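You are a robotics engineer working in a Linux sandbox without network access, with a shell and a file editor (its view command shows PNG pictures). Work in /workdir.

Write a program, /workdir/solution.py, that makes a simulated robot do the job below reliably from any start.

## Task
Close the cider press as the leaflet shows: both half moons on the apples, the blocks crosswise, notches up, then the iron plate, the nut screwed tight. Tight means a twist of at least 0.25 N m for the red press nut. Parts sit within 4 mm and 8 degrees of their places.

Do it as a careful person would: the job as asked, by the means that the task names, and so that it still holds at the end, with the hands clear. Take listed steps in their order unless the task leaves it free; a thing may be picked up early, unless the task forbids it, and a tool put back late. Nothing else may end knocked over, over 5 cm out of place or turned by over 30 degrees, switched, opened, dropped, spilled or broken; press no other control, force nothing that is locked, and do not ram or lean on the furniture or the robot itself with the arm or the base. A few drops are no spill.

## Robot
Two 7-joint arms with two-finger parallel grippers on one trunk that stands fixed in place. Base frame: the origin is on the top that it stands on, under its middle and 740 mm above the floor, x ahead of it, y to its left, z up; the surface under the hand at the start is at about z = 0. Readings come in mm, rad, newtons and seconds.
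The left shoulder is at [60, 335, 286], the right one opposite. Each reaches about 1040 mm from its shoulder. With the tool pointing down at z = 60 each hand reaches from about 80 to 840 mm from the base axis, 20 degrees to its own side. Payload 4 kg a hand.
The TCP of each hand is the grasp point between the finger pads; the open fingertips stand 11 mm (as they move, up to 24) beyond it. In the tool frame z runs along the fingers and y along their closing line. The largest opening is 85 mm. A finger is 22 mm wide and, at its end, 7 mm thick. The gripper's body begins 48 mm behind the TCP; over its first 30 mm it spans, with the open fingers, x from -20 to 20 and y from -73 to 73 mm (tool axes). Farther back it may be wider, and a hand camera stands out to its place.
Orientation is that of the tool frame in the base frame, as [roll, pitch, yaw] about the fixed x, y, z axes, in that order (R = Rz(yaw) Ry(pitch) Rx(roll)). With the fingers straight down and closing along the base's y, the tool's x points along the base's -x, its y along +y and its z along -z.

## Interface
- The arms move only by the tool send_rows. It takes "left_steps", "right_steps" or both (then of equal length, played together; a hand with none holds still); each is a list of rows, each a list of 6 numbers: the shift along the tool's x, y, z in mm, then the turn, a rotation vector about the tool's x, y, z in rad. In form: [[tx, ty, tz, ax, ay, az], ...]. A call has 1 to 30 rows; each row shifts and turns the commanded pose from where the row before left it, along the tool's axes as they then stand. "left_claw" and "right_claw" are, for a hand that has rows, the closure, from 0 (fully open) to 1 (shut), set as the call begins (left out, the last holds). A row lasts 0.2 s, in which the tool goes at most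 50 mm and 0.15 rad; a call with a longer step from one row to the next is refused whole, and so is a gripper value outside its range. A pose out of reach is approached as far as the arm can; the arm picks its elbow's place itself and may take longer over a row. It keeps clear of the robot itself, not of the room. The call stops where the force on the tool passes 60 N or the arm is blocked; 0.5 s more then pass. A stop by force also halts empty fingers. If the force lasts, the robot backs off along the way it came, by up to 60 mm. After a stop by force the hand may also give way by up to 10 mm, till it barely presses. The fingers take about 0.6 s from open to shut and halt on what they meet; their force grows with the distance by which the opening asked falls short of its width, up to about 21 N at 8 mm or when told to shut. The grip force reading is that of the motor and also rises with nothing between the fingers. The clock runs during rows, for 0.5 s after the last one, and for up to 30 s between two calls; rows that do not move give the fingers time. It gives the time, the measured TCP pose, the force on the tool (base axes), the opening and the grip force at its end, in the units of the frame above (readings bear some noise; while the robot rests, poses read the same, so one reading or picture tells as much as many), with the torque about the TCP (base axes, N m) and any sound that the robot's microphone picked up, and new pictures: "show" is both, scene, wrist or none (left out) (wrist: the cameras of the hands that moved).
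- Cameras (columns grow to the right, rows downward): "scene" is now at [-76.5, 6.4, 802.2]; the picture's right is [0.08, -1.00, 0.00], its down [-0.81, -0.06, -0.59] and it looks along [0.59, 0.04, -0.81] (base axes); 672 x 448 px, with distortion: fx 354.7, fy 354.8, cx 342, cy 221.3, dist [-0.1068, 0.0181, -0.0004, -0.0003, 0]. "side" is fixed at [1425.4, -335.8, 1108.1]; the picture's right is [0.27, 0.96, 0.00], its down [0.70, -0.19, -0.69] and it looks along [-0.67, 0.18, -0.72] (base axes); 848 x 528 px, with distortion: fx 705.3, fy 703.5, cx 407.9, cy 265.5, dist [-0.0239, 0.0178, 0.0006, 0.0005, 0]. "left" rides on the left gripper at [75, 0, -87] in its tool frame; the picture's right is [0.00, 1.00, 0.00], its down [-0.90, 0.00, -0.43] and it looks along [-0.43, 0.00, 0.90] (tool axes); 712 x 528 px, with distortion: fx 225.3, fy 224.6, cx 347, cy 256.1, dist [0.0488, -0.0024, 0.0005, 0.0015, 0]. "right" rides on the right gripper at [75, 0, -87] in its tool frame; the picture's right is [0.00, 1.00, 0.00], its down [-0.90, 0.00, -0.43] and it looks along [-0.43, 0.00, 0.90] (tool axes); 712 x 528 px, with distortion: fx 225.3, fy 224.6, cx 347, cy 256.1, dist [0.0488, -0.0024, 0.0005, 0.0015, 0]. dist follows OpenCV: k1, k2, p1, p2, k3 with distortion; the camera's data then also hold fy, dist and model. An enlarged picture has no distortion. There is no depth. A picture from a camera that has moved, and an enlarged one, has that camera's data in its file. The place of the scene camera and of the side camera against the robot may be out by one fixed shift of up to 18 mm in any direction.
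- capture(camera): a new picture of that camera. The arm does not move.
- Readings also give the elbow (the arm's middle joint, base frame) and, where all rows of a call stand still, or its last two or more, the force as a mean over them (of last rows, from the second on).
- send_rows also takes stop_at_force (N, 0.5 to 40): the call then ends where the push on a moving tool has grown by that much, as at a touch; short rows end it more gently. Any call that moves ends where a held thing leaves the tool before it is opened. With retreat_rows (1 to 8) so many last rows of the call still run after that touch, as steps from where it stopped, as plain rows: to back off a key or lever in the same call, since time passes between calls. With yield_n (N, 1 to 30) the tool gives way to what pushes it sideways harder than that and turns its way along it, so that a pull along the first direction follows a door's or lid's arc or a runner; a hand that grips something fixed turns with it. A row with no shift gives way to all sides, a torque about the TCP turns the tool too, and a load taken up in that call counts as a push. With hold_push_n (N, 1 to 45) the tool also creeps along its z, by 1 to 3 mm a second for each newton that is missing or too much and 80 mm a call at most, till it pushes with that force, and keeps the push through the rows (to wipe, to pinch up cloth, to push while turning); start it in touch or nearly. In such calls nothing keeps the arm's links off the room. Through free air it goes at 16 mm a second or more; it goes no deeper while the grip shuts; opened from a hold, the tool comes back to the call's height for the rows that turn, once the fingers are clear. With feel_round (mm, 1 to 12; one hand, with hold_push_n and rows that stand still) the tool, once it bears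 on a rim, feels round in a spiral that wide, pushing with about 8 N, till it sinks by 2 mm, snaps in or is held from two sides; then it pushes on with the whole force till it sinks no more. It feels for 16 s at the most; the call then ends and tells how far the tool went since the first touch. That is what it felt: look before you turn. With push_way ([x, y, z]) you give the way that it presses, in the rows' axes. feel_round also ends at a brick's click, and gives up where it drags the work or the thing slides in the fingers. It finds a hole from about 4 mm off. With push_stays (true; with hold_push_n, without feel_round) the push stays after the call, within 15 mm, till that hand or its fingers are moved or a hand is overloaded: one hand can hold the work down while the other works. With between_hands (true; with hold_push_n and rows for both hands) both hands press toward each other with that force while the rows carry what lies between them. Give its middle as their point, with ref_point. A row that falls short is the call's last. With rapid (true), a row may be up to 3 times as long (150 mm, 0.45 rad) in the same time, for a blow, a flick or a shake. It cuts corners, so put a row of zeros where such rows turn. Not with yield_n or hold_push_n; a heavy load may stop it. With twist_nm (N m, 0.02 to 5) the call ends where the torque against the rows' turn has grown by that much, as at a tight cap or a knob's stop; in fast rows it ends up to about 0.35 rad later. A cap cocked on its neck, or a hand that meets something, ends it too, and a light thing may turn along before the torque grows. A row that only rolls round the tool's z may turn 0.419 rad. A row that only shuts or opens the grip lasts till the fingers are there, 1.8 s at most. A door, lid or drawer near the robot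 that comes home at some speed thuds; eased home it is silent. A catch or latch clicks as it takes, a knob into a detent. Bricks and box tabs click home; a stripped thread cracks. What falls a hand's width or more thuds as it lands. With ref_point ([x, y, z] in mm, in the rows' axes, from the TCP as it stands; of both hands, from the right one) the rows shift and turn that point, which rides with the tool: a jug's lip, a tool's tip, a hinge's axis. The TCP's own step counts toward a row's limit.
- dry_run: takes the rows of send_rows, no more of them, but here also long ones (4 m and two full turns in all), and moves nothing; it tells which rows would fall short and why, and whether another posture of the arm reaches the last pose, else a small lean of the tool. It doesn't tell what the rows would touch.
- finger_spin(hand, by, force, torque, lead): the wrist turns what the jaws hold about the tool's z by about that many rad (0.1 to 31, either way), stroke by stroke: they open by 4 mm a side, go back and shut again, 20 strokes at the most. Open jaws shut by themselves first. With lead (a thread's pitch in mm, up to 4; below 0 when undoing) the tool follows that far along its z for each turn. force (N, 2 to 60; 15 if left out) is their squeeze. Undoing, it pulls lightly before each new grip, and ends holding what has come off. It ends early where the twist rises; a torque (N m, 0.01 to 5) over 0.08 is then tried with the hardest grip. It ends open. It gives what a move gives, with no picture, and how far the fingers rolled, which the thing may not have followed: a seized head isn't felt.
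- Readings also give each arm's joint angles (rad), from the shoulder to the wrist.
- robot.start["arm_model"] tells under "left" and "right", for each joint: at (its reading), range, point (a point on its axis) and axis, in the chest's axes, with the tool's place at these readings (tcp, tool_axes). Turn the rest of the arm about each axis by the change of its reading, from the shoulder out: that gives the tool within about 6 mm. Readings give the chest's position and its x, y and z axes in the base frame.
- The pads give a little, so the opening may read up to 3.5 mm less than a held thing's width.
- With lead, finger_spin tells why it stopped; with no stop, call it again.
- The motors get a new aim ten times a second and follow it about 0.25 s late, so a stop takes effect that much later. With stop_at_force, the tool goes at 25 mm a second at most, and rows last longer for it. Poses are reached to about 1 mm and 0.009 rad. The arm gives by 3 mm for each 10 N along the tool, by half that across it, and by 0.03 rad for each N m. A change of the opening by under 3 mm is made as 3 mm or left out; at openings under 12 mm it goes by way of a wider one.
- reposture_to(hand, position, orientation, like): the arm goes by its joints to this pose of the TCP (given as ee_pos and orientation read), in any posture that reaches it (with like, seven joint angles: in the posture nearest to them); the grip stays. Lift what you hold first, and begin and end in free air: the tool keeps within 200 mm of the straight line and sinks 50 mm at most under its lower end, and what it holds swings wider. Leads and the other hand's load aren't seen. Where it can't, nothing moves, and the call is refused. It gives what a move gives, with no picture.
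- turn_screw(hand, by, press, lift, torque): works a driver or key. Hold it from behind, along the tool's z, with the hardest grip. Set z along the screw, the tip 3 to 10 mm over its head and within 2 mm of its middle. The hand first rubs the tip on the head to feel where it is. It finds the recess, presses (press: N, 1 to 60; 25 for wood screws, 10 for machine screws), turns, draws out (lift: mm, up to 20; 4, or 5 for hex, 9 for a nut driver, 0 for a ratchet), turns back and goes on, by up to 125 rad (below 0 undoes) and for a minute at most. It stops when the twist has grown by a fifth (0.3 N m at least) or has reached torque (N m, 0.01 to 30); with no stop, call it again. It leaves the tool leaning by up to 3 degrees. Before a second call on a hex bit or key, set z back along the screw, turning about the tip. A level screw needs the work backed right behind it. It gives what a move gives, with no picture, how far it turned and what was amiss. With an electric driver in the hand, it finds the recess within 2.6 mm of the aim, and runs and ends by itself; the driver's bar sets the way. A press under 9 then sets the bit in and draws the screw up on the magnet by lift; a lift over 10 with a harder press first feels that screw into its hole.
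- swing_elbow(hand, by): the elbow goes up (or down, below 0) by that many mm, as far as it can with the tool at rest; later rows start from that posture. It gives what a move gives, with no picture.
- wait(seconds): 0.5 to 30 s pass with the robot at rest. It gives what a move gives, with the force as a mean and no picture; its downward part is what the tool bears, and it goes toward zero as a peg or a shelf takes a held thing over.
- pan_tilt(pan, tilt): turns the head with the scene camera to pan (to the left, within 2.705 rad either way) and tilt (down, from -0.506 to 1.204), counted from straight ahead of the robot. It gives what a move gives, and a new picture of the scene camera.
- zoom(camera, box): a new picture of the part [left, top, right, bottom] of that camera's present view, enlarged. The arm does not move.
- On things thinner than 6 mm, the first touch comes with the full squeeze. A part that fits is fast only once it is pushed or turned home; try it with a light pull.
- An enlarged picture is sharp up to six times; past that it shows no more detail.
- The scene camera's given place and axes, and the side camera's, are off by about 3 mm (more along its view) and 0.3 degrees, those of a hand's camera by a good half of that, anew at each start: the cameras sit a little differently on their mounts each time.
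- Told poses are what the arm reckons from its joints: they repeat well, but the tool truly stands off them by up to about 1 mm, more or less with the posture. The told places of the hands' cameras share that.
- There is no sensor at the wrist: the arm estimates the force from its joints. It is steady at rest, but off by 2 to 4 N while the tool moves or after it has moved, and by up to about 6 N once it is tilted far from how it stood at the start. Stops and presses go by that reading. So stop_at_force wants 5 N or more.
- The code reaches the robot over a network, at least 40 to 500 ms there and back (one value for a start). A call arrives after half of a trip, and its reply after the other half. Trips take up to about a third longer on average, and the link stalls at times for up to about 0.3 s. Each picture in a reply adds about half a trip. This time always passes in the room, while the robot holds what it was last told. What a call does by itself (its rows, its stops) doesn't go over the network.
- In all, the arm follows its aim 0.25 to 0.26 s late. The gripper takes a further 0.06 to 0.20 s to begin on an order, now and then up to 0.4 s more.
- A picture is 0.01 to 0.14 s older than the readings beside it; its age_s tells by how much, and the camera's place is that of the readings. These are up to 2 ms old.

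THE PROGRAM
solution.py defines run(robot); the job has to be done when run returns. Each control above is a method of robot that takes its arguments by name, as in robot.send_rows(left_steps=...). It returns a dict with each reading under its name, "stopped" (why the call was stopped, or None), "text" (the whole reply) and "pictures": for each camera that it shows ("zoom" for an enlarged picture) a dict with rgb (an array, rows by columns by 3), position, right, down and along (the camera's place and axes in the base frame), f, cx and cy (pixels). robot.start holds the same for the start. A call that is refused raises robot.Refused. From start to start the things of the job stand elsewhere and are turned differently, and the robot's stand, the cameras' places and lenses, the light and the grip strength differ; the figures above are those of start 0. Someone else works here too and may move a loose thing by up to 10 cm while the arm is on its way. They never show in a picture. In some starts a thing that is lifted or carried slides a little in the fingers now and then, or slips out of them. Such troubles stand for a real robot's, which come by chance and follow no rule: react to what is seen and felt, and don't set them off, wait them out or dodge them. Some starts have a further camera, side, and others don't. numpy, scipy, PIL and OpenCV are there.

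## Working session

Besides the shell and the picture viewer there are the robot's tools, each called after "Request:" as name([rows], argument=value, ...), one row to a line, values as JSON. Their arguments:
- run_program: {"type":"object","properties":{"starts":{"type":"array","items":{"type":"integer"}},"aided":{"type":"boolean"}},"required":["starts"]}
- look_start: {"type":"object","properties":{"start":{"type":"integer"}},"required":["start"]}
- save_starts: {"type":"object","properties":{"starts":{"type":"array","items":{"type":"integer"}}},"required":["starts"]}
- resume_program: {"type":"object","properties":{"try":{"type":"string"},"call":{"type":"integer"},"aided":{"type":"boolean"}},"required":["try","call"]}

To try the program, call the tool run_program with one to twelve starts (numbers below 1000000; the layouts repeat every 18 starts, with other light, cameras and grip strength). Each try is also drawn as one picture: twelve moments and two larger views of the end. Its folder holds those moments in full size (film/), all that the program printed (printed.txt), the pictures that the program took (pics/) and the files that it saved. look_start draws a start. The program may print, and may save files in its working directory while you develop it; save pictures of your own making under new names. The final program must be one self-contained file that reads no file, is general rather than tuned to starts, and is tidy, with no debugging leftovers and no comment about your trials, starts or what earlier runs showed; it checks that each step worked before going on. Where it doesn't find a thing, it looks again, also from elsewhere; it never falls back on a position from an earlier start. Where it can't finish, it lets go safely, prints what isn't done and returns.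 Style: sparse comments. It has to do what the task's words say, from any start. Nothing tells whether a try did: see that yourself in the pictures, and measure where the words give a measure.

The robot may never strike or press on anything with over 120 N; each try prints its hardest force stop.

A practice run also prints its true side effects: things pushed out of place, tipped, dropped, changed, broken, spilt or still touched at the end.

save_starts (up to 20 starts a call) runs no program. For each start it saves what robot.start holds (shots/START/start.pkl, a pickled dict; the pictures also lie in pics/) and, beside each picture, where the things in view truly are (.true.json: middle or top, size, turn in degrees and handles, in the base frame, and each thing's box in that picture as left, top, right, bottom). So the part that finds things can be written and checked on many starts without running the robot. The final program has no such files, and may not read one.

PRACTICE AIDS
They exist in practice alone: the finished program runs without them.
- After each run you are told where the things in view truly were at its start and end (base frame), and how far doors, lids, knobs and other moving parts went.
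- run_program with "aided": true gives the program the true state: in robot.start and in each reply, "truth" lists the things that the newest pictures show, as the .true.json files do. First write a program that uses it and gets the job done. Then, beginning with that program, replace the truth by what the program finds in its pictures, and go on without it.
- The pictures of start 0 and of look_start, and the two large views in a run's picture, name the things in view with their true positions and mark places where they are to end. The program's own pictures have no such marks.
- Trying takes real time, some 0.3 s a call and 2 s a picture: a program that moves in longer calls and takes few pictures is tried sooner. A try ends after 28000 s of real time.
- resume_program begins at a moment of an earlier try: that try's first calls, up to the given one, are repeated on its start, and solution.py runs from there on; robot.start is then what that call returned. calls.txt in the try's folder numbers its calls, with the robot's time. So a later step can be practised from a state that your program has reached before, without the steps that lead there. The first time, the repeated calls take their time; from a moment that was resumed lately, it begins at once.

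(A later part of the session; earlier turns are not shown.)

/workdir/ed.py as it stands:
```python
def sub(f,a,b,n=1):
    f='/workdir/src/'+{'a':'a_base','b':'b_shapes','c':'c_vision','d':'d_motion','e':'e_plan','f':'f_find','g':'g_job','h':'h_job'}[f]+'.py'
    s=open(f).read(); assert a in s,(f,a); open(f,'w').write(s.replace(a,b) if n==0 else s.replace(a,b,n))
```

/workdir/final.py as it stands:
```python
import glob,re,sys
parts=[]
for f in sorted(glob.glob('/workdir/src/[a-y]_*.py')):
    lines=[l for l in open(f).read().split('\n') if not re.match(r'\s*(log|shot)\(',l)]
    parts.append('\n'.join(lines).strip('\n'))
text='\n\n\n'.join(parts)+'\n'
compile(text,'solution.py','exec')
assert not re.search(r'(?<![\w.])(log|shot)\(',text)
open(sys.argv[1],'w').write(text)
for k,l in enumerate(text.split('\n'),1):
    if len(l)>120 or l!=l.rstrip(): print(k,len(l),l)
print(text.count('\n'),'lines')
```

```bash
cd /workdir && sed -n 861,1260p tmp/final_check.py
```

```text
class Part:
    def __init__(self, kind, where):
        self.kind, self.shape, self.where = kind, SHAPES[kind], where
        self.seat = None

    @property
    def skin(self):
        return apply(self.where, self.shape.skin)

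    @property
    def core(self):
        return 0.85 * self.skin + 0.15 * self.middle

    @property
    def body(self):
        return self.shape, self.where

    @property
    def middle(self):
        return apply(self.where, self.shape.middle)


class Grip:
    """A way to hold a part: the tool's pose in the part's frame."""

    PAD = np.array(list(itertools.product(range(-10, 11, 2), (1,), range(-37, 0, 2))), float)

    def __init__(self, kind, tool, width):
        self.kind, self.tool, self.width = kind, tool, width
        shape = SHAPES[kind]
        pads = (self.PAD * (1, side * (width / 2 - 1.5), 1) + fingertip(width) * UP for side in (-1, 1))
        self.area = 4 * np.all([shape.contains(apply(tool, pad)) for pad in pads], axis=0).sum()
        lever = apply(tool, fingertip(width) * UP) - shape.middle
        self.cost = 250 / max(self.area, 1) + np.linalg.norm(lever[:2]) / 80


def pinch(kind, frame, x, z, lean, width):
    """The grip with the lower corner of the fingertips at the height z of the frame."""
    tip = shift(x, 0, z + 11 * abs(np.sin(np.radians(lean))))
    return Grip(kind, frame @ tip @ tool_down(0, lean) @ shift(z=-fingertip(width)), width)


def all_grips():
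    block = [(x, z, lean) for x in (-41, -36) for z in (2.5, 0, -3.5, -7) for lean in range(-60, 16, 15)]
    block += [(x, z, lean) for x in (0, 6) for z in (2.5, -6) for lean in range(-60, 1, 15)]
    grips = [pinch("block", turn("x", roll) @ turn("z", end), *how, 24)
             for roll in (0, 90, 180, 270) for end in (0, 180) for how in block]
    grips += [pinch("moon", shift(y=38) @ turn("z", head), x, 15.5, lean, 24)
              for head in (-90, 90) for x in (-4, 0, 4) for lean in range(-50, 31, 10)]
    grips += [pinch("plate", turn("z", head), 0, 11, lean, 36)
              for head in range(0, 360, 30) for lean in (0, -15, -30)]
    grips += [pinch("nut", turn("z", head + skew), 0, z, lean, 36)
              for head in (0, 180) for skew in (0, -22, 22) for z in (6, 10.5, 14.5) for lean in (0, -15, 15, -30)]
    return [g for g in grips if g.area > 55]


def makeshift_grips():
    """Skew or shallow grips, to fetch a part from a place where no good grip fits."""
    block = [(x, z, lean) for x, z in ((0, -2), (-38, -1), (-43, 3), (-43, 8.5)) for lean in (0, -30)]
    grips = [pinch("block", turn("x", roll + skew) @ turn("z", end), *how, 24)
             for roll in (0, 90, 180, 270) for skew in range(-24, 25, 12) for end in (0, 180) for how in block]
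    grips += [pinch("moon", shift(y=38) @ turn("z", head), 0, 15.5, lean, 34)
              for head in (0, 180) for lean in range(-45, 31, 15)]
    grips += [pinch("nut", shift(z=12) @ turn("x", skew) @ turn("z", head), 0, z, lean, 36)
              for head in (0, 180) for skew in (-18, -9, 9, 18) for z in (-4, 0) for lean in (0, -15, 15)]
    return [g for g in grips if g.area > 10]


GRIPS, MAKESHIFT = all_grips(), makeshift_grips()
ROLLS = {"moon": (0,), "block": (0, 90, 180, 270), "plate": (0,), "nut": (0,)}
SPINS = {"moon": (0,), "block": (0, 180), "plate": range(0, 360, 30), "nut": range(0, 360, 30)}
BACK, NEAR = 75.0, 34.0


def off_plumb(tool):
    return 180 - tilt(tool)


class Transfer:
    """One arm takes a part with one grip and puts it at the target."""

    def __init__(self, cost, arm, part, grip, opening, target):
        self.cost, self.arm, self.part, self.grip, self.opening, self.target = cost, arm, part, grip, opening, target


class Planner:
    """Chooses arm, part and grip among the fixed bodies and the loose parts as they lie now."""

    def __init__(self, arms, fixed, loose, failures):
        self.arms, self.fixed, self.loose, self.failures = arms, fixed, loose, failures
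        self.rooms, self.costs = {}, {}

    def room(self, without):
        if without not in self.rooms:
            self.rooms[without] = Room(self.fixed + [p.body for p in self.loose if p is not without])
        return self.rooms[without]

    def strain(self, arm, tools, room):
        """The worst strain of the arm at these poses."""
        worst = 0.0
        for tool in tools:
            key = arm.name, tool.round(1).tobytes()
            if key not in self.costs:
                self.costs[key] = arm.posture(tool)
            q, strain = self.costs[key]
            if q is None or arm.arm_clearance(q[None], room, parked=True) < 10:
                return np.inf
            worst = max(worst, strain)
        return worst

    def doubt(self, arm, tool):
        """The added cost of a grip that is like one that has failed."""
        return sum(2.0 for other, failed in self.failures if other is arm and max(apart(tool, failed)) < 25)

    def covered(self, part):
        """Whether another loose part lies on this one."""
        room = Room([p.body for p in self.loose if p is not part])
        return min(room.clearance(part.core + rise * UP) for rise in (10, 20, 30)) < -1

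    def taking(self, arm, part, where, grip):
        """The cost of taking a part that lies at `where`, and how wide to open for it."""
        tool, room = where @ grip.tool, self.room(part)
        if not arm.spans(tool) or room.clearance(apply(tool, hand(grip.width).skin)) < 2:
            return np.inf, None
        for play, cost in ((24, 0), (16, 0.4), (9, 1.2)):
            skin = hand(grip.width + play).skin
            clear = room.clearance(np.vstack([apply(tool, skin - back * UP) for back in (0, 15, 40, BACK)]))
            if clear > 2.5:
                cost += self.strain(arm, (tool, tool @ shift(z=-BACK), shift(z=40) @ tool), room)
                return cost + 0.2 * max(5 - clear, 0), grip.width + play
        return np.inf, None

    def leaving(self, arm, part, target, grip):
        """The cost of leaving a part at the target, and how far above it the fingers have to let go."""
        tool, room = target @ grip.tool, self.room(part)
        rise = 70 if target[2, 3] < 100 else SPINDLE_TOP + 22 - apply(target, part.shape.skin)[:, 2].min()
        if arm.spans(tool):
            skin = np.vstack([apply(tool, hand(grip.width + play).skin - back * UP)
                              for play, back in ((0, 0), (8, 0), (8, 25))])
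            for drop in np.arange(0.5, 7.6 if part.kind == "block" else 2.6, 0.5):
                clear = room.clearance(skin + drop * UP)
                if clear > 1.3:
                    return 0.3 * drop + self.strain(arm, (tool, shift(z=rise) @ tool), room), drop
                if clear < -8:
                    break
        return np.inf, None

    def transfer(self, places, targets, limit=np.inf, lean=62, grips=GRIPS):
        """The best way to bring one of the parts, each lying at its place, to one of the targets."""
        options = []
        for (part, where), grip in itertools.product(places, grips):
            if grip.kind == part.kind and off_plumb(where @ grip.tool) < 62:
                for k, target in enumerate(targets):
                    leans = np.array([off_plumb(m @ grip.tool) for m in (where, target)])
                    if leans[1] < lean:
                        options.append((grip.cost + ((leans / 35) ** 2).sum(), part, where, grip, k))
        best, taken, left = None, {}, {}
        for (cost, part, where, grip, k), arm in itertools.product(sorted(options, key=lambda o: o[0]), self.arms):
            if cost > limit - 0.25:
                break
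            if (arm, part, grip) not in taken:
                taken[arm, part, grip] = self.taking(arm, part, where, grip)
            extra, opening = taken[arm, part, grip]
            cost += extra + 0.3 * arm.parked + self.doubt(arm, where @ grip.tool)
            if cost < limit - 0.25:
                if (arm, part.kind, grip, k) not in left:
                    left[arm, part.kind, grip, k] = self.leaving(arm, part, targets[k], grip)[0]
                cost += left[arm, part.kind, grip, k]
                if cost < limit:
                    best, limit = Transfer(cost, arm, part, grip, opening, targets[k]), cost
        return best

    def spots(self, part, board):
        """Free places on the board, the best first."""
        room, options = self.room(part), []
        for x, y in itertools.product(range(-275, 276, 25), range(-145, 56, 25)):
            at = apply(board, (x, y, BOARD_TOP))
            free = min(room.clearance(at + ring(radius, 31, count=16)) for radius in (40, 75))
            free = min([free] + [np.linalg.norm(p.skin - at, axis=1).min() - 70
                                 for p in self.loose if p is not part] + [np.hypot(x, y) - 185])
            if free > 0:
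                comfort = min(abs(np.linalg.norm((at - arm.chain.shoulder)[:2]) - 500) for arm in self.arms)
                options.append((comfort / 60 - free / 10 + np.linalg.norm(at - part.middle) / 200, at))
        chosen = []
        for _, at in sorted(options, key=lambda o: o[0]):
            if all(np.linalg.norm(at - other) > 70 for other in chosen):
                chosen.append(at)
        return chosen

    @staticmethod
    def rests(part, spot, lies):
        """Poses in which the part can rest at a spot."""
        poses = [turn("z", yaw) @ lie @ shift(*-part.shape.middle) for yaw in range(0, 360, 30) for lie in lies]
        return [shift(*spot - apply(m, part.shape.skin)[:, 2].min() * UP) @ m for m in poses]

    def detour(self, part, where, spot, targets, stops, limit):
        """The first leg of the best way to the targets that lays the part down so many times."""
        if not stops:
            return self.transfer([(part, where)], targets, limit, 5 if part.kind == "nut" else 62)
        kinds = [[np.eye(4)]]
        if part.kind == "block" and tilt(where) > 50 and abs(where[2, 0]) < 0.7:
            side = turn("x", 90 * round(np.arctan2(*where[2, 1:3]) / (np.pi / 2)))
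            kinds = [[turn("y", 90), turn("y", -90)], [side]][:stops]
        best = None
        for lies in kinds:
            rests = self.rests(part, spot, lies)
            for _ in range(5 - stops):
                first = self.transfer([(part, where)], rests, limit - 2)
                if first is None:
                    break
                rests = [rest for rest in rests if rest is not first.target]
                onward = self.detour(part, first.target, spot, targets, stops - 1, limit - first.cost - 1)
                if onward is not None:
                    first.cost += onward.cost + 1
                    best, limit = first, first.cost
        return best

    def choose(self, parts, seats, board):
        """The next transfer of one of the parts toward one of the seats, and whether it ends there."""
        kind = parts[0].kind
        targets = [seat @ turn("z", spin) for seat in seats for spin in SPINS[kind]]
        best = direct = self.transfer([(p, p.where) for p in parts], targets, lean=5 if kind == "nut" else 62)
        for stops, rank in itertools.product((1, 2, 3), range(3)):
            if best is not None and (best is not direct or best.cost < 7 or stops > 1):
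                break
            for part in parts:
                for spot in self.spots(part, board)[rank:rank + 1]:
                    best = self.detour(part, part.where, spot, targets, stops, best.cost if best else np.inf) or best
        return best and (best, best is direct)

    def asides(self, part, board):
        """Lists of poses on the board for a part that is in the way, upright ones first."""
        lies = [[np.eye(4)]] + [[turn("x", roll) for roll in ROLLS[part.kind][1:]]] * (part.kind == "block")
        return [self.rests(part, spot, lie) for lie in lies for spot in self.spots(part, board)[:3]]


def block_seats(layer):
    """The lowest blocks go midway between the knobs and the ribs of the moons, the others into notches."""
    seat = shift(26 if layer else 25.4, 0, PULP + 25 + 20 * layer) @ turn("z", 90)
    return [turn("z", 90 * layer + side) @ seat for side in (0, 180)]


# The seats of the parts from the bottom up, in the frame of the press.
LAYERS = [("moon", [turn("z", side) @ shift(z=PULP) for side in (0, 180)]),
          *(("block", block_seats(layer)) for layer in range(3)),
          ("plate", [shift(z=PULP + 77)]), ("nut", [shift(z=THREAD)])]


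# ---------------------------------------------------------------- finding things

class Chart:
    """A level grid of places onto which pictures are laid."""

    def __init__(self, frame, x, y, pitch):
        self.frame, self.pitch = frame, pitch
        self.local = np.dstack(np.meshgrid(np.arange(*x, pitch), np.arange(*y, pitch), 0.0))

    def places(self, z):
        return apply(self.frame, self.local + z * UP)

    def tone(self, view, z):
        """The picture's tones at the height z, and where it has any."""
        places = self.places(z)
        pixels = view.project(places).astype(np.float32)
        blur = 0.4 * self.pitch * view.scale(places.mean((0, 1)))
        tone = cv2.GaussianBlur(view.tone, (0, 0), blur) if blur > 0.9 else view.tone
        inside = ((pixels > 2) & (pixels < view.size - 3)).all(2)
        return cv2.remap(tone, pixels, None, cv2.INTER_LINEAR, borderMode=cv2.BORDER_REPLICATE), inside

    def edge_field(self, view, z):
        """Edges as vectors of twice their angle, so that both sides of a thing count alike."""
        tone, inside = self.tone(view, z)
        dx, dy = (cv2.Sobel(tone, -1, *order, scale=0.25) for order in ((1, 0), (0, 1)))
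        power = (dx * dx + dy * dy).sum(2)
        field = np.dstack([(dx * dx - dy * dy).sum(2), 2 * (dx * dy).sum(2)])
        field *= (inside / (power + 0.07 ** 2 + 0.4 * cv2.GaussianBlur(power, (0, 0), 2)))[..., None]
        return cv2.GaussianBlur(field, (0, 0), 0.7)

    def mean_at(self, values, points, weights=1.0):
        """The mean of the values at these points, with their origin at each place."""
        cells = np.round(points[:, :2] / self.pitch).astype(int)
        half = np.abs(cells).max()
        stencil = np.zeros((2 * half + 1, 2 * half + 1), np.float32)
        np.add.at(stencil, (cells[:, 1] + half, cells[:, 0] + half), weights)
        return cv2.filter2D(values.astype(np.float32), -1, stencil / len(points), borderType=cv2.BORDER_CONSTANT)

    def edge_score(self, field, points, tangents):
        """How well these edges suit the field."""
        angle = 2 * np.arctan2(tangents[:, 1], tangents[:, 0]) + np.pi
        return self.mean_at(field[..., 0], points, np.cos(angle)) + self.mean_at(field[..., 1], points, np.sin(angle))

    def ring_mean(self, values, inner, outer):
        half = int(outer / self.pitch)
        radius = np.hypot(*np.mgrid[-half:half + 1, -half:half + 1]) * self.pitch
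        stencil = ((radius >= inner) & (radius <= outer)).astype(np.float32)
        return cv2.filter2D(values.astype(np.float32), -1, stencil / stencil.sum())

    def peaks(self, score, count, spacing):
        """Rows and columns of the highest peaks."""
        size = 2 * int(spacing / self.pitch) + 1
        rows, columns = np.nonzero(score >= cv2.dilate(score, np.ones((size, size), np.uint8)))
        return [(rows[k], columns[k]) for k in np.argsort(-score[rows, columns])[:count]]


def redness(tone):
    return np.clip((tone[..., 1] - 1.2 * tone[..., 2] - 0.5) / 0.6, 0, 1)


def press_guesses(view):
    """Places where a picture shows bright pulp in a darker basket on a red tray."""
    chart = Chart(np.eye(4), (-100, 1100), (-600, 600), 3.0)
    tone, inside = chart.tone(view, PULP + 8)
    contrast = chart.ring_mean(tone[..., 0], 0, 60) - chart.ring_mean(tone[..., 0], 70, 84)
    tray, shown = chart.tone(view, 48)
    red = np.minimum(chart.ring_mean(redness(tray) * shown, 88, 106), 0.2)
    score = np.tanh(contrast) * (0.02 + red) * inside
    return [chart.places(0)[peak] for peak in chart.peaks(score, 3, 60) if score[peak] > 0.06]


def press_from_above(view, guess):
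    """The fit of the press, but for a turn by whole staves, to a view into its basket."""
    shape, fits = SHAPES["press"], []
    chart = Chart(shift(*guess[:2]), (-180, 180), (-180, 180), 1.5)
    field, top = chart.edge_field(view, RIM), np.abs(shape.points[:, 2] - RIM) < 1
    for yaw in range(0, 18, 3):
        score = chart.edge_score(field, *(apply(turn("z", yaw), v[top]) for v in (shape.points, shape.tangents)))
        start = shift(*chart.places(0)[chart.peaks(score, 1, 20)[0]]) @ turn("z", yaw)
        fits.append(fit(shape, start, [view], (4, 4, 8, 0.2, 0.2, 2)))
    return surest(fits)


def press_heading(view, press):
    """The press turned by whole staves so that its spout lies as the picture shows; None if it doesn't."""
    def red(where):
        spout = apply(where, box((-3, 3), (-127, -122, -117), (49.5,)))
        return np.append(redness(view.tones(spout, [(SHAPES["press"], where)])), 0).mean()

    best = max((press @ turn("z", 18 * k) for k in range(20)), key=red)
    return best if red(best) > 0.55 else None


class Lie:
    """A way in which a part lies, with the edges that it then shows at about one height."""

    def __init__(self, kind, rot, low, high, yaws):
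        self.kind, self.yaws = kind, yaws
        shape = SHAPES[kind]
        self.pose = rot @ shift(*-shape.middle)
        self.pose = shift(z=-apply(self.pose, shape.skin)[:, 2].min()) @ self.pose
        points, tangents = shape.edges(apply(inv(self.pose), 1e4 * UP))
        points, tangents = apply(self.pose, points), apply(rot, tangents)
        keep = (points[:, 2] > low) & (points[:, 2] < high) & (np.abs(tangents[:, 2]) < 0.3)
        self.points, self.tangents, self.height = points[keep], tangents[keep], points[keep, 2].mean()

    def guesses(self, view, chart, floor, count):
        """Scores and poses for the part lying so at the height of this floor."""
        field, (tone, inside) = chart.edge_field(view, floor + self.height), chart.tone(view, floor + self.height)
        oak, scores = view.oak(tone) * (1 - redness(tone)) * inside, []
        for yaw in self.yaws:
            points, tangents = (apply(turn("z", yaw), v) for v in (self.points, self.tangents))
            scores.append(chart.edge_score(field, points, tangents))
            if self.kind == "block":
                scores[-1] = (scores[-1] + 0.15) * chart.mean_at(oak, 0.85 * points) ** 2
        scores = np.array(scores)
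        red = chart.ring_mean(redness(tone), 9, 17)
        best = scores.max(0) * (red if self.kind == "nut" else 1 - red)
        return [(best[peak], chart.frame @ shift(*chart.local[peak] + floor * UP)
                 @ turn("z", self.yaws[scores[:, peak[0], peak[1]].argmax()]) @ self.pose)
                for peak in chart.peaks(best, count, 12)]


LIES = [Lie("moon", np.eye(4), 12.95, 19, range(0, 360, 6)),
        Lie("block", np.eye(4), 19, 25, range(0, 180, 6)),
        Lie("block", turn("x", 180), 19, 25, range(0, 180, 6)),
        Lie("plate", np.eye(4), 7, 9, [0]),
        Lie("nut", np.eye(4), 14, 25, range(0, 180, 9))]
ODD_LIES = [Lie("moon", turn("x", 180), 30, 32, range(0, 360, 6)),
            Lie("block", turn("y", 90), 100, 105, range(0, 90, 10)),
            Lie("plate", turn("x", 180), 25, 27, [0])]
COUNTS = {"moon": 2, "block": 6, "plate": 1, "nut": 1}
SURE = 0.43


def swung(shape, where, step):
    """The pose shifted and turned about the shape's middle."""
    return nudged(where @ shift(*shape.middle), step) @ shift(*-shape.middle)


def hover_height(shape, where, board):
    """How far a part is above the board or the table."""
    points = apply(inv(board) @ where, shape.skin)
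    over = ((points[:, :2] > BOARD.min(0)) & (points[:, :2] < BOARD.max(0))).all(1)
    return (points[:, 2] - BOARD_TOP * over).min()


def resting_starts(shape, guess, view, board):
    """The guess, as it is and tipped over the board's edge, each let down along its line of sight."""
    starts, middle = [], apply(guess, shape.middle)
    axes = np.vstack([guess[:3, :2].T, board[:3, :2].T])
    for step in np.radians(17) * np.vstack([np.zeros(3), axes, -axes]):
```

```bash
cd /workdir && sed -n 1261,1660p tmp/final_check.py
```

```text
        start = swung(shape, guess, np.r_[0, 0, 0, step])
        fall = hover_height(shape, start, board)
        starts.append((fall, shift(*view.ground(view.project(middle), middle[2] - fall) - middle) @ start))
    return [start for fall, start in starts if fall > starts[0][0] - 5]


def hops(kind, where, eye):
    """Poses that could be mistaken for this one."""
    shape = SHAPES[kind]
    sight = unit(apply(where, shape.middle) - eye)
    axes = np.vstack([where[:3, :3].T, -where[:3, :3].T])
    steps = [np.r_[0, 0, 0, np.radians(13) * axis] for axis in axes]
    steps += [np.r_[way * sight, 0, 0, 0] for way in (-16, -7, 7, 16)]
    steps += [np.r_[way * axes[0], 0, 0, 0] for way in (-26, -11, 11, 26) if kind == "block"]
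    steps += [np.r_[0, 0, 0, np.radians(roll) * axes[0]] for roll in ROLLS[kind][1:]]
    return [swung(shape, where, step) for step in steps]


def recognise(kind, starts, views, others, rounds=0):
    """The best fit from these starts, whichever side is up, then from so many rounds of poses like it."""
    def best_of(poses, *schedules):
        return surest(fit(SHAPES[kind], where, views, (5, 5, 4, 8, 8, 6), reaches, others)
                      for where in poses for reaches in schedules)

    best = best_of(starts, (7, 4, 2.5, 1.5), (3, 2, 1.5))
    if best.share < 0.15 and not rounds:
        return best
    best = best_of([best.where @ turn("x", roll) for roll in ROLLS[kind]], (4, 2.5, 1.5, 1))
    for _ in range(rounds):
        other = best_of(hops(kind, best.where, views[0].eye), (5, 3, 2, 1.5, 1))
        if other.evidence < best.evidence + 2:
            break
        best = other
    return best


def levelled(seen, view, others, board):
    """A block's fit without a slight lean, which its edges hardly tell, if they suit it nearly as well."""
    shape, axes = SHAPES["block"], np.hstack([seen.where[:3, 1:3], -seen.where[:3, 1:3]]).T
    face = axes[axes[:, 2].argmax()]
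    if face[2] < 0.99 or abs(seen.where[2, 0]) > 0.08:
        return seen
    flat = nudged(seen.where, np.r_[0, 0, 0, np.cross(face, UP)])
    pixel, top = view.project(seen.where[:3, 3] + 12 * face), flat[:3, 3] + 12 * UP
    starts = [shift(*view.ground(pixel, top[2] - fall) - top) @ flat
              for fall in (0, np.clip(hover_height(shape, flat, board), -4, 4))]
    best = surest(fit(shape, start, [view], (3, 3, 1, 0.1, 0.1, 3), (2, 1.5, 1), others) for start in starts)
    return best if best.share > 0.8 * seen.share else seen


def fit_seated(part, view, others, spin=0):
    """The fit of a part that was laid level. A block can't roll in its notches."""
    start = part.where @ turn("z", spin)
    play = (2, 2, 1.5, 0.1 if part.kind == "block" else 1.5, 1.5, 3)
    return surest(fit(part.shape, start, [view], play, reaches, others, start[:3, :3])
                  for reaches in ((4, 2.5, 1.5, 1), (2, 1.5, 1)))


def overlap(a, b):
    """The share of the smaller part's inside that lies in the other."""
    if np.linalg.norm(a.middle - b.middle) > 140:
        return 0.0
    return max(y.shape.contains(apply(inv(y.where), x.core)).mean() for x, y in ((a, b), (b, a)))


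def rated(kind, seen, view, others):
    """A fit as a part, with its share marked down where little of it shows or its colour is wrong."""
    part = Part(kind, seen.where)
    tones = view.tones(part.core, others)
    shown = len(tones) / len(part.core)
    colour = np.clip(2 * view.oak(tones).sum() / max(len(tones), 1) - 0.6, 0, 1) if kind == "block" else 1
    return seen.share * min(0.6 + 0.4 * shown, 1.25 * shown) * colour, part


def parts_on_board(view, chart, others, kinds):
    """The parts that a picture shows on the board or the table, each with its rating."""
    room, found = Room(others), []
    for lie in (lie for lie in LIES if lie.kind in kinds):
        shape = SHAPES[lie.kind]
        for score, guess in lie.guesses(view, chart, 9, 2 * COUNTS[lie.kind]):
            taken = any(rating > 0.53 and overlap(part, Part(lie.kind, guess)) > 0.15 for rating, part in found)
            if score > 0.2 and not taken and room.clearance(apply(guess, [shape.middle])) > 0:
                starts = resting_starts(shape, guess, view, chart.frame)
                seen = recognise(lie.kind, starts, [view], others)
                if 0.12 < seen.share < 0.53:
                    seen = recognise(lie.kind, [seen.where], [view], others, 3)
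                if seen.share > 0.2 and abs(hover_height(shape, seen.where, chart.frame)) < 8:
                    found.append(rated(lie.kind, seen, view, others))
    return found


def parts_anyhow(view, chart, floors, others, kind):
    """The parts of a kind that a picture shows lying on or leaning against other things."""
    shape, room, trials = SHAPES[kind], Room(others), []
    for lie, floor in itertools.product((lie for lie in LIES + ODD_LIES if lie.kind == kind), floors):
        for _, guess in lie.guesses(view, chart, floor, 14):
            if room.clearance(apply(guess, [shape.middle])) > 0:
                tips = [swung(shape, guess, np.r_[0, 0, 0, step]) for step in
                        np.radians(22) * np.vstack([np.zeros(3), guess[:3, :2].T, -guess[:3, :2].T])]
                trials.append(surest(fit(shape, tip, [view], (6, 6, 8, 10, 10, 6), (7, 4, 2.5), others)
                                     for tip in tips))
    found = []
    for trial in sorted(trials, key=lambda t: -t.evidence)[:6]:
        seen = recognise(kind, [trial.where], [view], others, 5)
        if -5 < room.clearance(apply(seen.where, shape.skin)) < 8:
            found.append(rated(kind, seen, view, others))
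    return found


def conceals(view, front, back):
    """Whether one part would hide most of another in a picture."""
    return view.sees(back.skin, [front.body]).sum() < 0.5 * view.sees(back.skin).sum()


def best_parts(found, wanted, least):
    """The best of the parts found that don't lie in each other, as many of each kind as are wanted."""
    parts = []
    for rating, part in sorted(found, key=lambda f: -f[0]):
        if (rating > least and sum(p.kind == part.kind for p in parts) < wanted[part.kind]
                and all(overlap(part, p) < 0.1 for p in parts)):
            parts.append(part)
    return parts


# ---------------------------------------------------------------- keeping track

class Changed(Trouble):
    """A part lies otherwise than was thought, and is now known better."""


class Bench:
    """What is known about the things on the table, and the looking that keeps it true."""

    def __init__(self, robot):
        readings = dict(robot.start)
        self.arms = [Arm(name, robot, readings) for name in HANDS]
        self.arms[0].other, self.arms[1].other = self.arms[::-1]
        self.press = self.board = self.held = self.lost_at = None
        self.loose, self.stack, self.mirages, self.failures = [], [], [], []

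    def planner(self):
        if self.board is None:
            return Planner(self.arms, [(SHAPES["unknown"], np.eye(4))], [], [])
        fixed = [(SHAPES["press"], self.press), (SHAPES["board"], self.board), (SHAPES["leaflet"], self.board)]
        return Planner(self.arms, fixed + [p.body for p in self.stack], self.loose, self.failures)

    def room(self):
        return self.planner().room(self.held)

    def bodies(self, without=None):
        return [(SHAPES["press"], self.press)] + [p.body for p in self.stack + self.loose if p is not without]

    def on_press(self, part):
        return np.hypot(*(part.middle - self.press[:3, 3])[:2]) < 110 and part.middle[2] > 100

    def park(self, arm):
        if not arm.parked:
            arm.travel(shift(400, arm.side * 560, 420) @ tool_down(0), self.room())
            arm.unwind()
            arm.parked = True

    def use(self, arm):
        self.park(arm.other)
        arm.parked = False

    def go_over(self, target, distance, arms=None, **choices):
        """Bring a hand's camera over the target. Returns that arm, or None if neither gets there."""
        for arm in arms or self.nearest_arms(target):
            goal = arm.viewpoint(target, distance, self.room(), **choices)
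            if goal is not None:
                self.use(arm)
                arm.travel(goal, self.room(), 60)
                return arm
        return None

    def nearest_arms(self, target):
        return sorted(self.arms, key=lambda arm: np.linalg.norm(arm.chain.shoulder - target) + 100 * arm.parked)

    # -- the press

    def press_sightings(self):
        """Places where the press may stand: where it was, seen from the head, seen from the hands."""
        if self.press is not None:
            yield self.press[:3, 3]
        for pan in (0.1, 0.6, -0.5):
            yield from press_guesses(View(self.arms[0].call("pan_tilt", pan=pan, tilt=0.9)["pictures"]["scene"]))
        for y in (250, -200, 0):
            arm = self.go_over(np.array([500.0, y, RIM]), 400)
            if arm is not None:
                yield from press_guesses(arm.picture())

    def find_press(self):
        for place in self.press_sightings():
            top = place * (1, 1, 0) + RIM * UP
            arm = self.go_over(top, 290)
            if arm is not None:
                view = arm.picture(top, 190)
                seen = press_from_above(view, place)
                where = press_heading(view, seen.where) if seen.share > 0.35 else None
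                if where is not None:
                    self.move_press(shift(*where[:2, 3]) @ turn("z", heading(where)))
                    return
        raise Trouble("the press was not found")

    def move_press(self, where):
        if self.board is None:
            self.board = where
        for part in self.stack + [p for p in self.loose if self.on_press(p) and p is not self.held]:
            part.where = where @ inv(self.press) @ part.where
        self.press = where

    def fit_press(self, view, play):
        """The press as a picture shows it: where it is thought to stand, or else round there."""
        def fit_from(way):
            return fit(SHAPES["press"], shift(*way) @ self.press, [view], (play, play, play, 0.1, 0.1, 1),
                       (1.5 * play, play, 1.5, 1), self.bodies()[1:])

        seen = fit_from((0, 0, 0))
        if seen.share > 0.42:
            return seen
        other = surest(map(fit_from, 1.2 * play * box(range(-2, 3), range(-2, 3), (0,))))
        return other if other.share > 0.42 else seen

    def anchor(self, view):
        """Take the press to stand where this picture shows it."""
        seen = self.fit_press(view, 2.5)
        if seen.share < 0.3:
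            raise Trouble("the press is not where it was")
        self.move_press(shift(*seen.where[:3, 3]) @ turn("z", heading(seen.where)))

    def calibrate(self, arm):
        """Find how the hand's camera sits on its mount from views of the press with the hand turned."""
        rows, sides = [np.c_[np.zeros((3, 2)), 0.1 * np.eye(3)]], [np.zeros(3)]
        top = apply(self.press, RIM * UP)
        for heads in ((0, 20, -20), (110, 130, 90), (-110, -130, -90)):
            if self.go_over(top, 240, [arm], heads=heads):
                seen = self.fit_press(arm.picture(top, 100), 5)
                if seen.share > 0.4:
                    rows.append(np.c_[np.eye(3)[:, :2], -arm.tool[:3, :3]])
                    sides.append(seen.where[:3, 3])
        if len(rows) > 1:
            solution = np.linalg.lstsq(np.vstack(rows), np.concatenate(sides), rcond=None)[0]
            arm.camera_offset = arm.camera_offset + solution[2:]
            self.move_press(shift(*solution[:2]) @ turn("z", heading(self.press)))
        arm.calibrated = True

    def look_from_above(self, target, distance):
        """Like go_over, with a camera that is calibrated."""
        for arm in self.nearest_arms(target):
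            if not arm.calibrated:
                self.calibrate(arm)
            if self.go_over(target, distance, [arm]):
                return arm
        return None

    # -- the stack

    def misfit(self, part, seat):
        """Whether a part lies too far from a seat, which is given in the frame of the press."""
        off = inv(self.press @ seat) @ part.where
        way = apply(off, part.shape.middle) - part.shape.middle
        spin = {"moon": wrap(heading(off)), "block": wrap(heading(off), 180)}.get(part.kind, 0)
        low, high = (-13, 4) if part.kind == "nut" else (-3, 2.2)
        return np.hypot(*way[:2]) > 3 or not low < way[2] < high or tilt(off) > 3.5 or abs(spin) > 5

    def open_seats(self):
        """The kind of part that comes next and its free seats; None if all are taken."""
        for kind, seats in LAYERS:
            free = [seat for seat in seats if all(p.seat is not seat for p in self.stack)]
            if free:
                return kind, free
        return None

    def admit(self):
        """Loose parts that lie on the next free seats join the stack."""
        for part in sorted(self.loose, key=lambda p: p.middle[2]):
            kind, seats = self.open_seats() or (None, [])
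            for seat in seats:
                if part.kind == kind and not self.misfit(part, seat):
                    part.seat = seat
                    self.loose.remove(part)
                    self.stack.append(part)

    def check_stack(self, view):
        """Parts that have left their seats count as loose again, and so do those above them."""
        for part in self.stack[::-1]:
            others = self.bodies(part)
            if view.sees(part.skin, others).mean() < 0.6:
                continue
            spins = range(-90, 90, 15) if part.kind == "nut" else (0,)
            seen = surest(fit_seated(part, view, others, spin) for spin in spins)
            if seen.share < 0.3 or self.misfit(Part(part.kind, seen.where), part.seat):
                gone = [p for p in self.stack if p is part or p.seat[2, 3] > part.seat[2, 3]]
                self.stack = [p for p in self.stack if p not in gone]
                self.loose += gone
                return False
        return True

    # -- the loose parts

    def wanted(self):
        return {kind: n - sum(p.kind == kind for p in self.stack) for kind, n in COUNTS.items()}

    def missing(self):
        return [kind for kind, n in self.wanted().items() if sum(p.kind == kind for p in self.loose) < n]

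    def chart(self, middle, radius):
        x, y, _ = apply(inv(self.board), middle)
        return Chart(self.board, (x - radius, x + radius), (y - radius, y + radius), 2.0)

    def sights(self, target, distance, radius, offsets):
        """Enlarged pictures from above the target, each with a chart of what it shows."""
        arm = self.look_from_above(target, distance)
        for offset in offsets if arm is not None else ():
            middle = target + self.board[:3, :2] @ offset
            yield arm.picture(middle, radius + 5), self.chart(middle, radius)

    def board_sights(self, places):
        targets = [apply(self.board, (x, y, 20)) for x, y in places]
        for target in sorted(targets, key=lambda at: self.nearest_arms(at)[0].parked):
            yield from self.sights(target, 470, 180, itertools.product((-115, 115), repeat=2))

    def survey(self):
        """Find all parts that are not on their seats, from more places as long as one is missing."""
        found, sights, top = [], [], apply(self.press, RIM * UP)

        def choose(least):
            real = [(rating, part) for rating, part in found
                    if rating > 0.55 or all(overlap(part, mirage) < 0.5 for mirage in self.mirages)]
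            self.loose = best_parts(real, self.wanted(), least)

        def look(view, chart):
            others = self.bodies()[:1 + len(self.stack)]
            for part in known:
                if view.sees(part.skin, others).mean() > 0.6:
                    found.append(rated(part.kind, recognise(part.kind, [part.where], [view], others), view, others))
            new = parts_on_board(view, chart, others, [kind for kind, n in self.wanted().items() if n])
            found.extend(new)
            sights.append((view, chart, (9, 34)))

        def look_closer():
            choose(SURE)
            while sights and self.missing():
                view, chart, floors = sights.pop()
                for kind in self.missing():
                    new = parts_anyhow(view, chart, floors, self.bodies() + [(SHAPES["board"], self.board)], kind)
                    found.extend(f for f in new if not any(conceals(view, f[1], p) for p in self.loose))
                choose(SURE)

        def leads():
            if self.lost_at is not None:
                yield self.lost_at
            for _, part in sorted(found, key=lambda f: -f[0]):
                if part.kind in self.missing() and all(overlap(part, p) < 0.1 for p in self.loose):
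                    yield part.middle

        into_press = list(self.sights(top + 30 * UP, 260, 130, [(0, 0)]))
        while into_press and not self.check_stack(into_press[0][0]):
            pass
        known = list(self.loose)
        for sight in itertools.chain(into_press, self.board_sights([(230, -70), (-230, -70)])):
            look(*sight)
        heights = sorted({PULP, RIM, *(20 * round(p.skin[:, 2].max() / 20) for p in self.stack[-3:])})
        sights.extend((view, chart, heights) for view, chart in into_press)
        choose(SURE)
        visited = [top]
        for place in leads():
            if self.missing() and len(visited) < 5 and all(np.hypot(*(place - v)[:2]) > 60 for v in visited):
                visited.append(place)
                for sight in self.sights(place * (1, 1, 0) + 20 * UP, 300, 150, [(0, 0)]):
                    look(*sight)
                choose(SURE)
        look_closer()
        for places in ([(0, -200)], [(-330, -170)], [(330, -170)], [(-330, 60)], [(330, 60)], [(0, 130)]):
            if self.missing():
                for sight in self.board_sights(places):
                    look(*sight)
                look_closer()
        choose(SURE - 0.1)
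        self.admit()
        self.lost_at = None

    def locate(self, arm, part):
        """Measure a part from close by."""
        view, others = arm.picture(part.middle, 85), self.bodies(part)
        afresh = parts_on_board(view, self.chart(part.middle, 130), others, [part.kind])
        starts = [part.where] + [p.where for rating, p in afresh if rating > SURE]
        seen = recognise(part.kind, starts, [view], others, 4)
        if part.kind == "block":
            seen = levelled(seen, view, others, self.board)
        if seen.share < 0.38:
            self.mirages.append(Part(part.kind, part.where))
            raise Trouble(f"the {part.kind} is not where it was")
        distance, angle = apart(part.where @ shift(*part.shape.middle), seen.where @ shift(*part.shape.middle))
        part.where = seen.where
        if distance > 8 or angle > 8:
            raise Changed


# ---------------------------------------------------------------- the job
```

```bash
cd /workdir && sed -n 1661,2100p tmp/final_check.py
```

```text
class Job(Bench):
    """The handling of the parts."""

    TWIST = 0.5

    def __init__(self, robot):
        super().__init__(robot)
        self.tight = False

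    def inspect_hold(self, arm, view):
        """Take the grip to be as the picture shows it."""
        part, tool, grip = self.held, arm.tool, arm.grip
        pads = tool @ shift(z=fingertip(grip.width) - 6)
        seen = Fit(part.where)
        for axis, swings, slides in (("x", range(-24, 25, 6) if grip in MAKESHIFT else (0,), (0,)),
                                     ("y", range(-16, 17, 8), (-6, 0, 6)), ("y", range(-72, 73, 12), (-8, 0, 8))):
            if seen.share < 0.48 and arm.holds(grip):
                starts = (pads @ shift(x, 0, z) @ turn(axis, swing) @ inv(pads) @ tool @ inv(grip.tool)
                          for swing in swings for x in slides for z in slides)
                seen = surest([seen, *(fit(part.shape, start, [view], (4, 1.5, 4, 2, 6, 2), (3.5, 2.5, 1.5, 1),
                                           self.bodies(part), tool[:3, :3]) for start in starts)])
        if seen.share < 0.35:
            raise Trouble(f"the {part.kind} does not sit in the fingers as expected")
        part.where = seen.where
        arm.grip = Grip(part.kind, inv(seen.where) @ tool, grip.width)

    def look_at_hold(self, arm):
        self.inspect_hold(arm, arm.picture(apply(arm.tool @ inv(arm.grip.tool), self.held.shape.middle), 80))

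    def take(self, plan):
        arm, part, grip = plan.arm, plan.part, plan.grip
        self.use(arm)
        arm.travel(part.where @ grip.tool @ shift(z=-BACK), self.room(), plan.opening)
        for back in (BACK, NEAR):
            self.locate(arm, part)
            cost, opening = self.planner().taking(arm, part, part.where, grip)
            if not np.isfinite(cost):
                raise Changed
            tool = part.where @ grip.tool
            if arm.straight(tool @ shift(z=-back), gap=opening) or arm.settle(tool @ shift(z=-NEAR)):
                raise Trouble("the hand met something on its way")
        stopped = arm.straight(tool, 5, stop_at_force=10)
        if not stopped:
            arm.set_gap(0)
        if stopped or not arm.holds(grip):
            arm.set_gap(opening)
            arm.straight(arm.tool @ shift(z=-BACK))
            raise Trouble(f"the fingers did not get the {part.kind}")
        arm.grip, self.held = grip, part
        self.lift(arm)
        self.look_at_hold(arm)

    def threaded(self, arm):
        """Whether the held part is on the spindle or right over it."""
        where = arm.tool @ inv(arm.grip.tool)
        return self.held.kind in ("plate", "nut") and np.hypot(*(where - self.press)[:2, 3]) < 12

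    def lift(self, arm):
        """Raise the held part, off the spindle if it is on it."""
        if self.threaded(arm):
            rise = max(SPINDLE_TOP + 14 - (arm.tool @ inv(arm.grip.tool))[2, 3], 0)
            stopped = arm.straight(shift(z=rise) @ arm.tool, 10, stop_at_force=20)
        else:
            stopped = arm.straight(shift(z=40) @ arm.tool, 10)
        if stopped:
            raise Trouble(f"the {self.held.kind} did not come up")

    def lower(self, arm, target, high):
        """From the pose `high` of the held part, ease it down onto the target and let go."""
        part = self.held
        cost, drop = self.planner().leaving(arm, part, target, arm.grip)
        if not np.isfinite(cost):
            raise Trouble(f"the {part.kind} has slid too far in the fingers")
        goal = shift(z=drop) @ target @ arm.grip.tool
        above = high @ arm.grip.tool
        stopped = arm.settle(above)
        for stage in (shift(z=goal[2, 3] + 7 - above[2, 3]) @ above, goal):
            stopped = stopped or arm.straight(stage, 4, stop_at_force=8)
        if not arm.holds(arm.grip):
            raise Trouble(f"the {part.kind} slipped out")
        if stopped and arm.tool[2, 3] > goal[2, 3] + (8 if self.threaded(arm) else 3):
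            arm.straight(above)
            raise Trouble(f"the {part.kind} met something on its way down")
        self.let_go(arm)
        part.where = target

    def let_go(self, arm):
        arm.set_gap(arm.grip.width + 8)
        arm.grip = self.held = None
        back = arm.tool @ shift(z=-25)
        clear = shift(z=45) @ back
        arm.play(between(arm.tool, back, 8, 0.1) + between(back, clear, 15, 0.1) + [clear])

    def lay_down(self, arm, target):
        high = shift(z=35) @ target
        arm.travel(high @ arm.grip.tool, self.room())
        with contextlib.suppress(Trouble):
            self.look_at_hold(arm)
        self.lower(arm, target, high)

    def fitted(self, seat):
        """A block's seat in the base frame, moved to where the parts under it leave room."""
        seat = self.press @ seat
        below = self.stack[2 * (len(self.stack) // 2 - 1):][:2]
        marks = [apply(inv(seat) @ p.where, [(x, 30 * (p.kind == "moon"), 0) for x in (-26, 26)]) for p in below]
        a, b = (m[np.abs(m[:, 1]).argmin()] for m in marks)
        for mark in (a, b):
            mark[1] -= np.clip(mark[1], -0.6, 0.6)
        slope = (b[1] - a[1]) / (b[0] - a[0])
        return seat @ shift(y=a[1] - slope * a[0]) @ turn("z", np.degrees(slope))

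    def set_on_press(self, arm, seat):
        """Put the held part on a seat, which is given in the frame of the press."""
        part = self.held

        def poses():
            target = self.fitted(seat) if part.kind == "block" else self.press @ seat
            top = shift(z=SPINDLE_TOP + 14 - apply(target, part.shape.skin)[:, 2].min()) @ target
            if part.kind in ("plate", "nut"):
                return target, top, [top]
            outward = unit((apply(target, part.shape.middle) - self.press[:3, 3]) * (1, 1, 0))
            past_knobs = 0.8 * outward * (len(self.stack) in (2, 3))
            high = shift(*32 * UP + past_knobs) @ target
            return target, high, [shift(*10 * outward) @ station for station in (top, high)]

        for k in range(len(poses()[2])):
            station = poses()[2][k]
            arm.travel(station @ arm.grip.tool, self.room())
            view = arm.picture([apply(station, part.shape.middle), apply(self.press, RIM * UP)], 85)
            self.inspect_hold(arm, view)
            self.anchor(view)
        self.lower(arm, *poses()[:2])

    def confirm(self, arm, part):
        """Measure the part just put on the press; it joins the stack if it lies on its seat."""
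        view = arm.picture([part.middle, apply(self.press, RIM * UP)], 85)
        self.anchor(view)
        seen = fit_seated(part, view, self.bodies(part))
        if seen.share < 0.42:
            seen = surest([seen, recognise(part.kind, [part.where], [view], self.bodies(part), 3)])
        if seen.share < 0.35:
            self.lost_at = part.middle
            raise Trouble(f"the {part.kind} does not lie where it was put")
        part.where = seen.where
        self.admit()
        if part not in self.stack:
            raise Trouble(f"the {part.kind} lies beside its seat")

    def nudge(self, part, seat):
        """Push a block home that lies askew among the moons' knobs. Returns whether that could be tried."""
        off = inv(self.press @ seat) @ part.where
        if (np.abs(off[:3, 3]) > (25, 8, 7)).any() or tilt(off) > 30 or abs(wrap(heading(off), 180)) > 12:
            return False
        side, reach = (0 if off[0, 3] > 0 else 180, 63) if abs(off[0, 3]) > 2.5 else (-90, 22.5)
        beside = reach + 12 + abs(off[0, 3])
        paths = [[seat @ turn("z", side) @ shift(x, 0, z + fingertip(0)) @ tool_down(head)
                  for x, z in ((beside, 43), (beside, -2), (reach, -2))] for head in (0, 180)]
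        planner, options = self.planner(), []
        for arm, path in itertools.product(self.arms, paths):
            tools, room = [self.press @ tool for tool in path], planner.room(part)
            if min(room.clearance(apply(tool, hand(0).skin)) for tool in tools) > 2:
                options.append((planner.strain(arm, tools, room) + planner.doubt(arm, tools[-1]), arm, path))
        cost, arm, path = min(options, key=lambda o: o[0], default=(np.inf, None, None))
        if cost > 3.9:
            return False
        self.failures.append((arm, self.press @ path[-1]))
        self.use(arm)
        arm.travel(self.press @ path[0], self.room(), 0)
        self.anchor(arm.picture(apply(self.press, RIM * UP), 90))
        for tool in path:
            if arm.straight(self.press @ tool, 4, stop_at_force=7):
                break
        arm.straight(self.press @ path[0])
        arm.set_gap(60)
        part.where = self.press @ seat
        self.confirm(arm, part)
        return True

    def next_transfer(self, kind, seats):
        """The transfer that brings the job on, and whether it ends on a seat."""
        planner = self.planner()
        strays = [p for p in self.loose if self.on_press(p)]
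        parts = strays or [p for p in self.loose if p.kind == kind]
        if not parts:
            raise Trouble(f"a {kind} is missing")
        free = [p for p in parts if p.kind == kind and not planner.covered(p)]
        if free and len(strays) < 2:
            plan = planner.choose(free, [self.press @ seat for seat in seats], self.board)
            if plan is not None:
                return plan
        around = [p for p in self.loose
                  if p not in parts and any(np.linalg.norm(p.middle - q.middle) < 120 for q in parts)]
        for movers, grips in ((strays or around, GRIPS), (parts, MAKESHIFT)):
            for part in sorted(movers, key=lambda p: -p.middle[2]):
                for rests in planner.asides(part, self.board) if not planner.covered(part) else ():
                    plan = planner.transfer([(part, part.where)], rests, grips=grips)
                    if plan is not None:
                        return plan, False
        raise Trouble(f"no grip brings a {kind} to its place")

    def move_part(self, kind, seats):
        """Bring one part nearer to its seat."""
        blocks = [p for p in self.loose if p.kind == "block" and len(self.stack) in (2, 3)]
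        if any(self.nudge(part, seat) for part in blocks for seat in seats):
            return
        plan, direct = self.next_transfer(kind, seats)
        seat = inv(self.press) @ plan.target
        self.failures.append((plan.arm, plan.part.where @ plan.grip.tool))
        self.take(plan)
        if direct:
            self.set_on_press(plan.arm, seat)
            self.confirm(plan.arm, plan.part)
        else:
            self.lay_down(plan.arm, plan.target)
        self.failures.pop()

    # -- the nut

    @staticmethod
    def wrench(arm, nut):
        """The strain, the tool pose and the angle of the arm's next stroke on the nut."""
        for head in heading(nut.where) - 28 + np.array([0, 180]):
            tool = shift(*nut.where[:3, 3] + (7 + fingertip(36)) * UP) @ tool_down(head)
            start, strain = arm.posture(tool)
            if start is not None:
                stroke = 90 - np.degrees(start[6] * arm.chain.sign[6])
                if 45 < stroke < 250:
                    return strain, tool, min(stroke, 200)
        return np.inf, None, 0

    def measure_nut(self, arm, nut):
        view = arm.picture(nut.middle, 65)
        seen = surest(fit(nut.shape, nut.where @ turn("z", spin), [view], (2, 2, 2, 1, 1, 8), others=self.bodies(nut))
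                      for spin in range(-90, 90, 12))
        if seen.share < 0.35:
            raise Trouble("the nut is not where it was")
        nut.where = shift(*seen.where[:3, 3]) @ turn("z", heading(seen.where))

    def tighten(self):
        """Screw the nut down, stroke by stroke, until it holds the twist asked."""
        plate, nut = self.stack[-2:]
        arm = min(self.arms, key=lambda a: self.wrench(a, nut)[0] + a.parked + self.planner().doubt(a, self.press))
        self.failures.append((arm, self.press))
        self.use(arm)
        idle = []
        for _ in range(24):
            for measured in (False, True):
                _, tool, stroke = self.wrench(arm, nut)
                if tool is None:
                    raise Trouble("the hand can't be set on the nut")
                if not measured or apart(arm.tool, tool)[1] > 10:
                    arm.travel(shift(z=42) @ tool, self.room(), 52)
                if not measured:
                    self.measure_nut(arm, nut)
            if arm.settle(shift(z=24) @ tool) or arm.straight(tool, 5, stop_at_force=10):
                arm.straight(shift(z=42) @ tool)
                raise Trouble("the fingers did not get round the nut")
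            arm.rest()
            idle.append((arm.read("contact_force")[2], arm.read("wrist_torque")[2]))
            arm.set_gap(0)
            before, (push, twist) = heading(arm.tool), np.mean(idle[-4:], axis=0)
            stopped = arm.roll(stroke, hold_push_n=float(np.clip(6 + push, 2, 12)), twist_nm=self.TWIST)
            play = nut.where[2, 3] - plate.skin[:, 2].max()
            tight = bool(stopped) and play < 3.5 and self.holds_twist(arm, twist)
            nut.where = nut.where @ turn("z", heading(arm.tool) - before)
            arm.set_gap(52)
            arm.straight(shift(z=42) @ arm.tool, 11)
            if tight:
                self.measure_nut(arm, nut)
                self.tight = nut.where[2, 3] - plate.skin[:, 2].max() < 2.5
                return
        raise Trouble("the nut does not come tight")

    def holds_twist(self, arm, idle):
        """Turn on by small steps until the twist, read at rest, shows the nut to be tight."""
        twists = []
        for _ in range(20):
            arm.roll(1.5)
            arm.rest()
            twists.append(arm.read("wrist_torque")[2] - idle)
            if len(twists) > 1 and np.mean(twists[-2:]) > self.TWIST:
                return True
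        return False

    # -- the whole

    def free_hands(self):
        """Put down what is held; note where a part has slipped out."""
        for arm in (arm for arm in self.arms if arm.grip is not None):
            part, planner = self.held, self.planner()
            for rests in planner.asides(part, self.board) if arm.holds(arm.grip) else ():
                costs = [planner.leaving(arm, part, rest, arm.grip)[0] + off_plumb(rest @ arm.grip.tool) / 20
                         + planner.doubt(arm, rest @ arm.grip.tool) for rest in rests]
                if np.isfinite(min(costs)):
                    rest = rests[np.argmin(costs)]
                    self.failures.append((arm, rest @ arm.grip.tool))
                    self.lay_down(arm, rest)
                    self.failures.pop()
                    break
            else:
                if arm.holds(arm.grip):
                    self.set_down_anyhow(arm)
                else:
                    self.lost_at = arm.tool[:3, 3]
                    self.loose.remove(part)
                    arm.grip = self.held = None

    def set_down_anyhow(self, arm):
        """Lower the held part as it is until it touches, over the board if the arm gets there."""
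        part = self.held
        for spot in self.planner().spots(part, self.board):
            points = apply(arm.tool, arm.skin())
            way = spot - apply(arm.tool @ inv(arm.grip.tool), part.shape.middle)
            way[2] = spot[2] + 40 - points[:, 2].min()
            with contextlib.suppress(Trouble):
                arm.travel(shift(*way) @ arm.tool, self.room())
                break
        arm.straight(shift(z=-apply(arm.tool, arm.skin())[:, 2].min()) @ arm.tool, 5, stop_at_force=8)
        part.where = arm.tool @ inv(arm.grip.tool)
        self.lost_at = part.middle
        self.let_go(arm)

    def look_round(self):
        if self.press is None:
            for arm in self.arms:
                arm.unwind()
            for arm in self.arms:
                self.park(arm)
        self.find_press()
        self.survey()

    def work(self):
        """Go on until the nut is tight or nothing helps any more."""
        known, best, idle_steps = False, 0, 0
        while not self.tight and idle_steps < 14:
            try:
                self.free_hands()
                if not known:
                    self.look_round()
                    known = True
                seats = self.open_seats()
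                if seats is None:
                    self.tighten()
                else:
                    self.move_part(*seats)
            except Changed:
                self.admit()
            except (Trouble, self.arms[0].robot.Refused) as trouble:
                print(f"Looking again: {trouble}")
                known = False
                idle_steps += 3 * bool(self.missing())
            idle_steps = 0 if len(self.stack) > best else idle_steps + 1
            best = max(best, len(self.stack))

    def withdraw(self):
        """Let go of what is held and take the hands away."""
        for arm in sorted(self.arms, key=lambda a: a.parked):
            for _ in range(3):
                with contextlib.suppress(Trouble, arm.robot.Refused):
                    if arm.grip is not None:
                        self.set_down_anyhow(arm)
                    self.park(arm)


def run(robot):
    job = Job(robot)
    try:
        job.work()
    finally:
        job.withdraw()
    if job.tight:
        print("The press is closed and its nut is tight.")
    else:
        left = [f"{count} {kind}" for kind, count in job.wanted().items() if count]
        print("Not done:", *([f"still to be put on: {', '.join(left)};"] if left else []), "the nut is not tight.")
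```

```bash
cd /workdir && cat > /tmp/e.py <<'EOF'
from ed import sub
sub('d', "return -4.5 < self.gap - grip.width < 2.5", "return -4.5 < self.gap - grip.width < 3.5")
sub('g', "            found.extend(new)\n", "            found.extend(new)\n") if False else None
EOF
./py /tmp/e.py && ./py final.py solution.py && diff tmp/final_check.py solution.py; grep -nE "log\(|shot\(|open\(|import os|pickle|truth" solution.py; md5sum solution.py; cp solution.py tmp/final_027.py
```

```text
2036 lines
638c638
<         return -4.5 < self.gap - grip.width < 2.5
---
>         return -4.5 < self.gap - grip.width < 3.5
397:        r, g, b = cv2.split(np.log(cv2.GaussianBlur(rgb.astype(np.float32), (0, 0), 0.9) + 14))
62da88271d1ce51b15bdb9f2a6771731  solution.py
```

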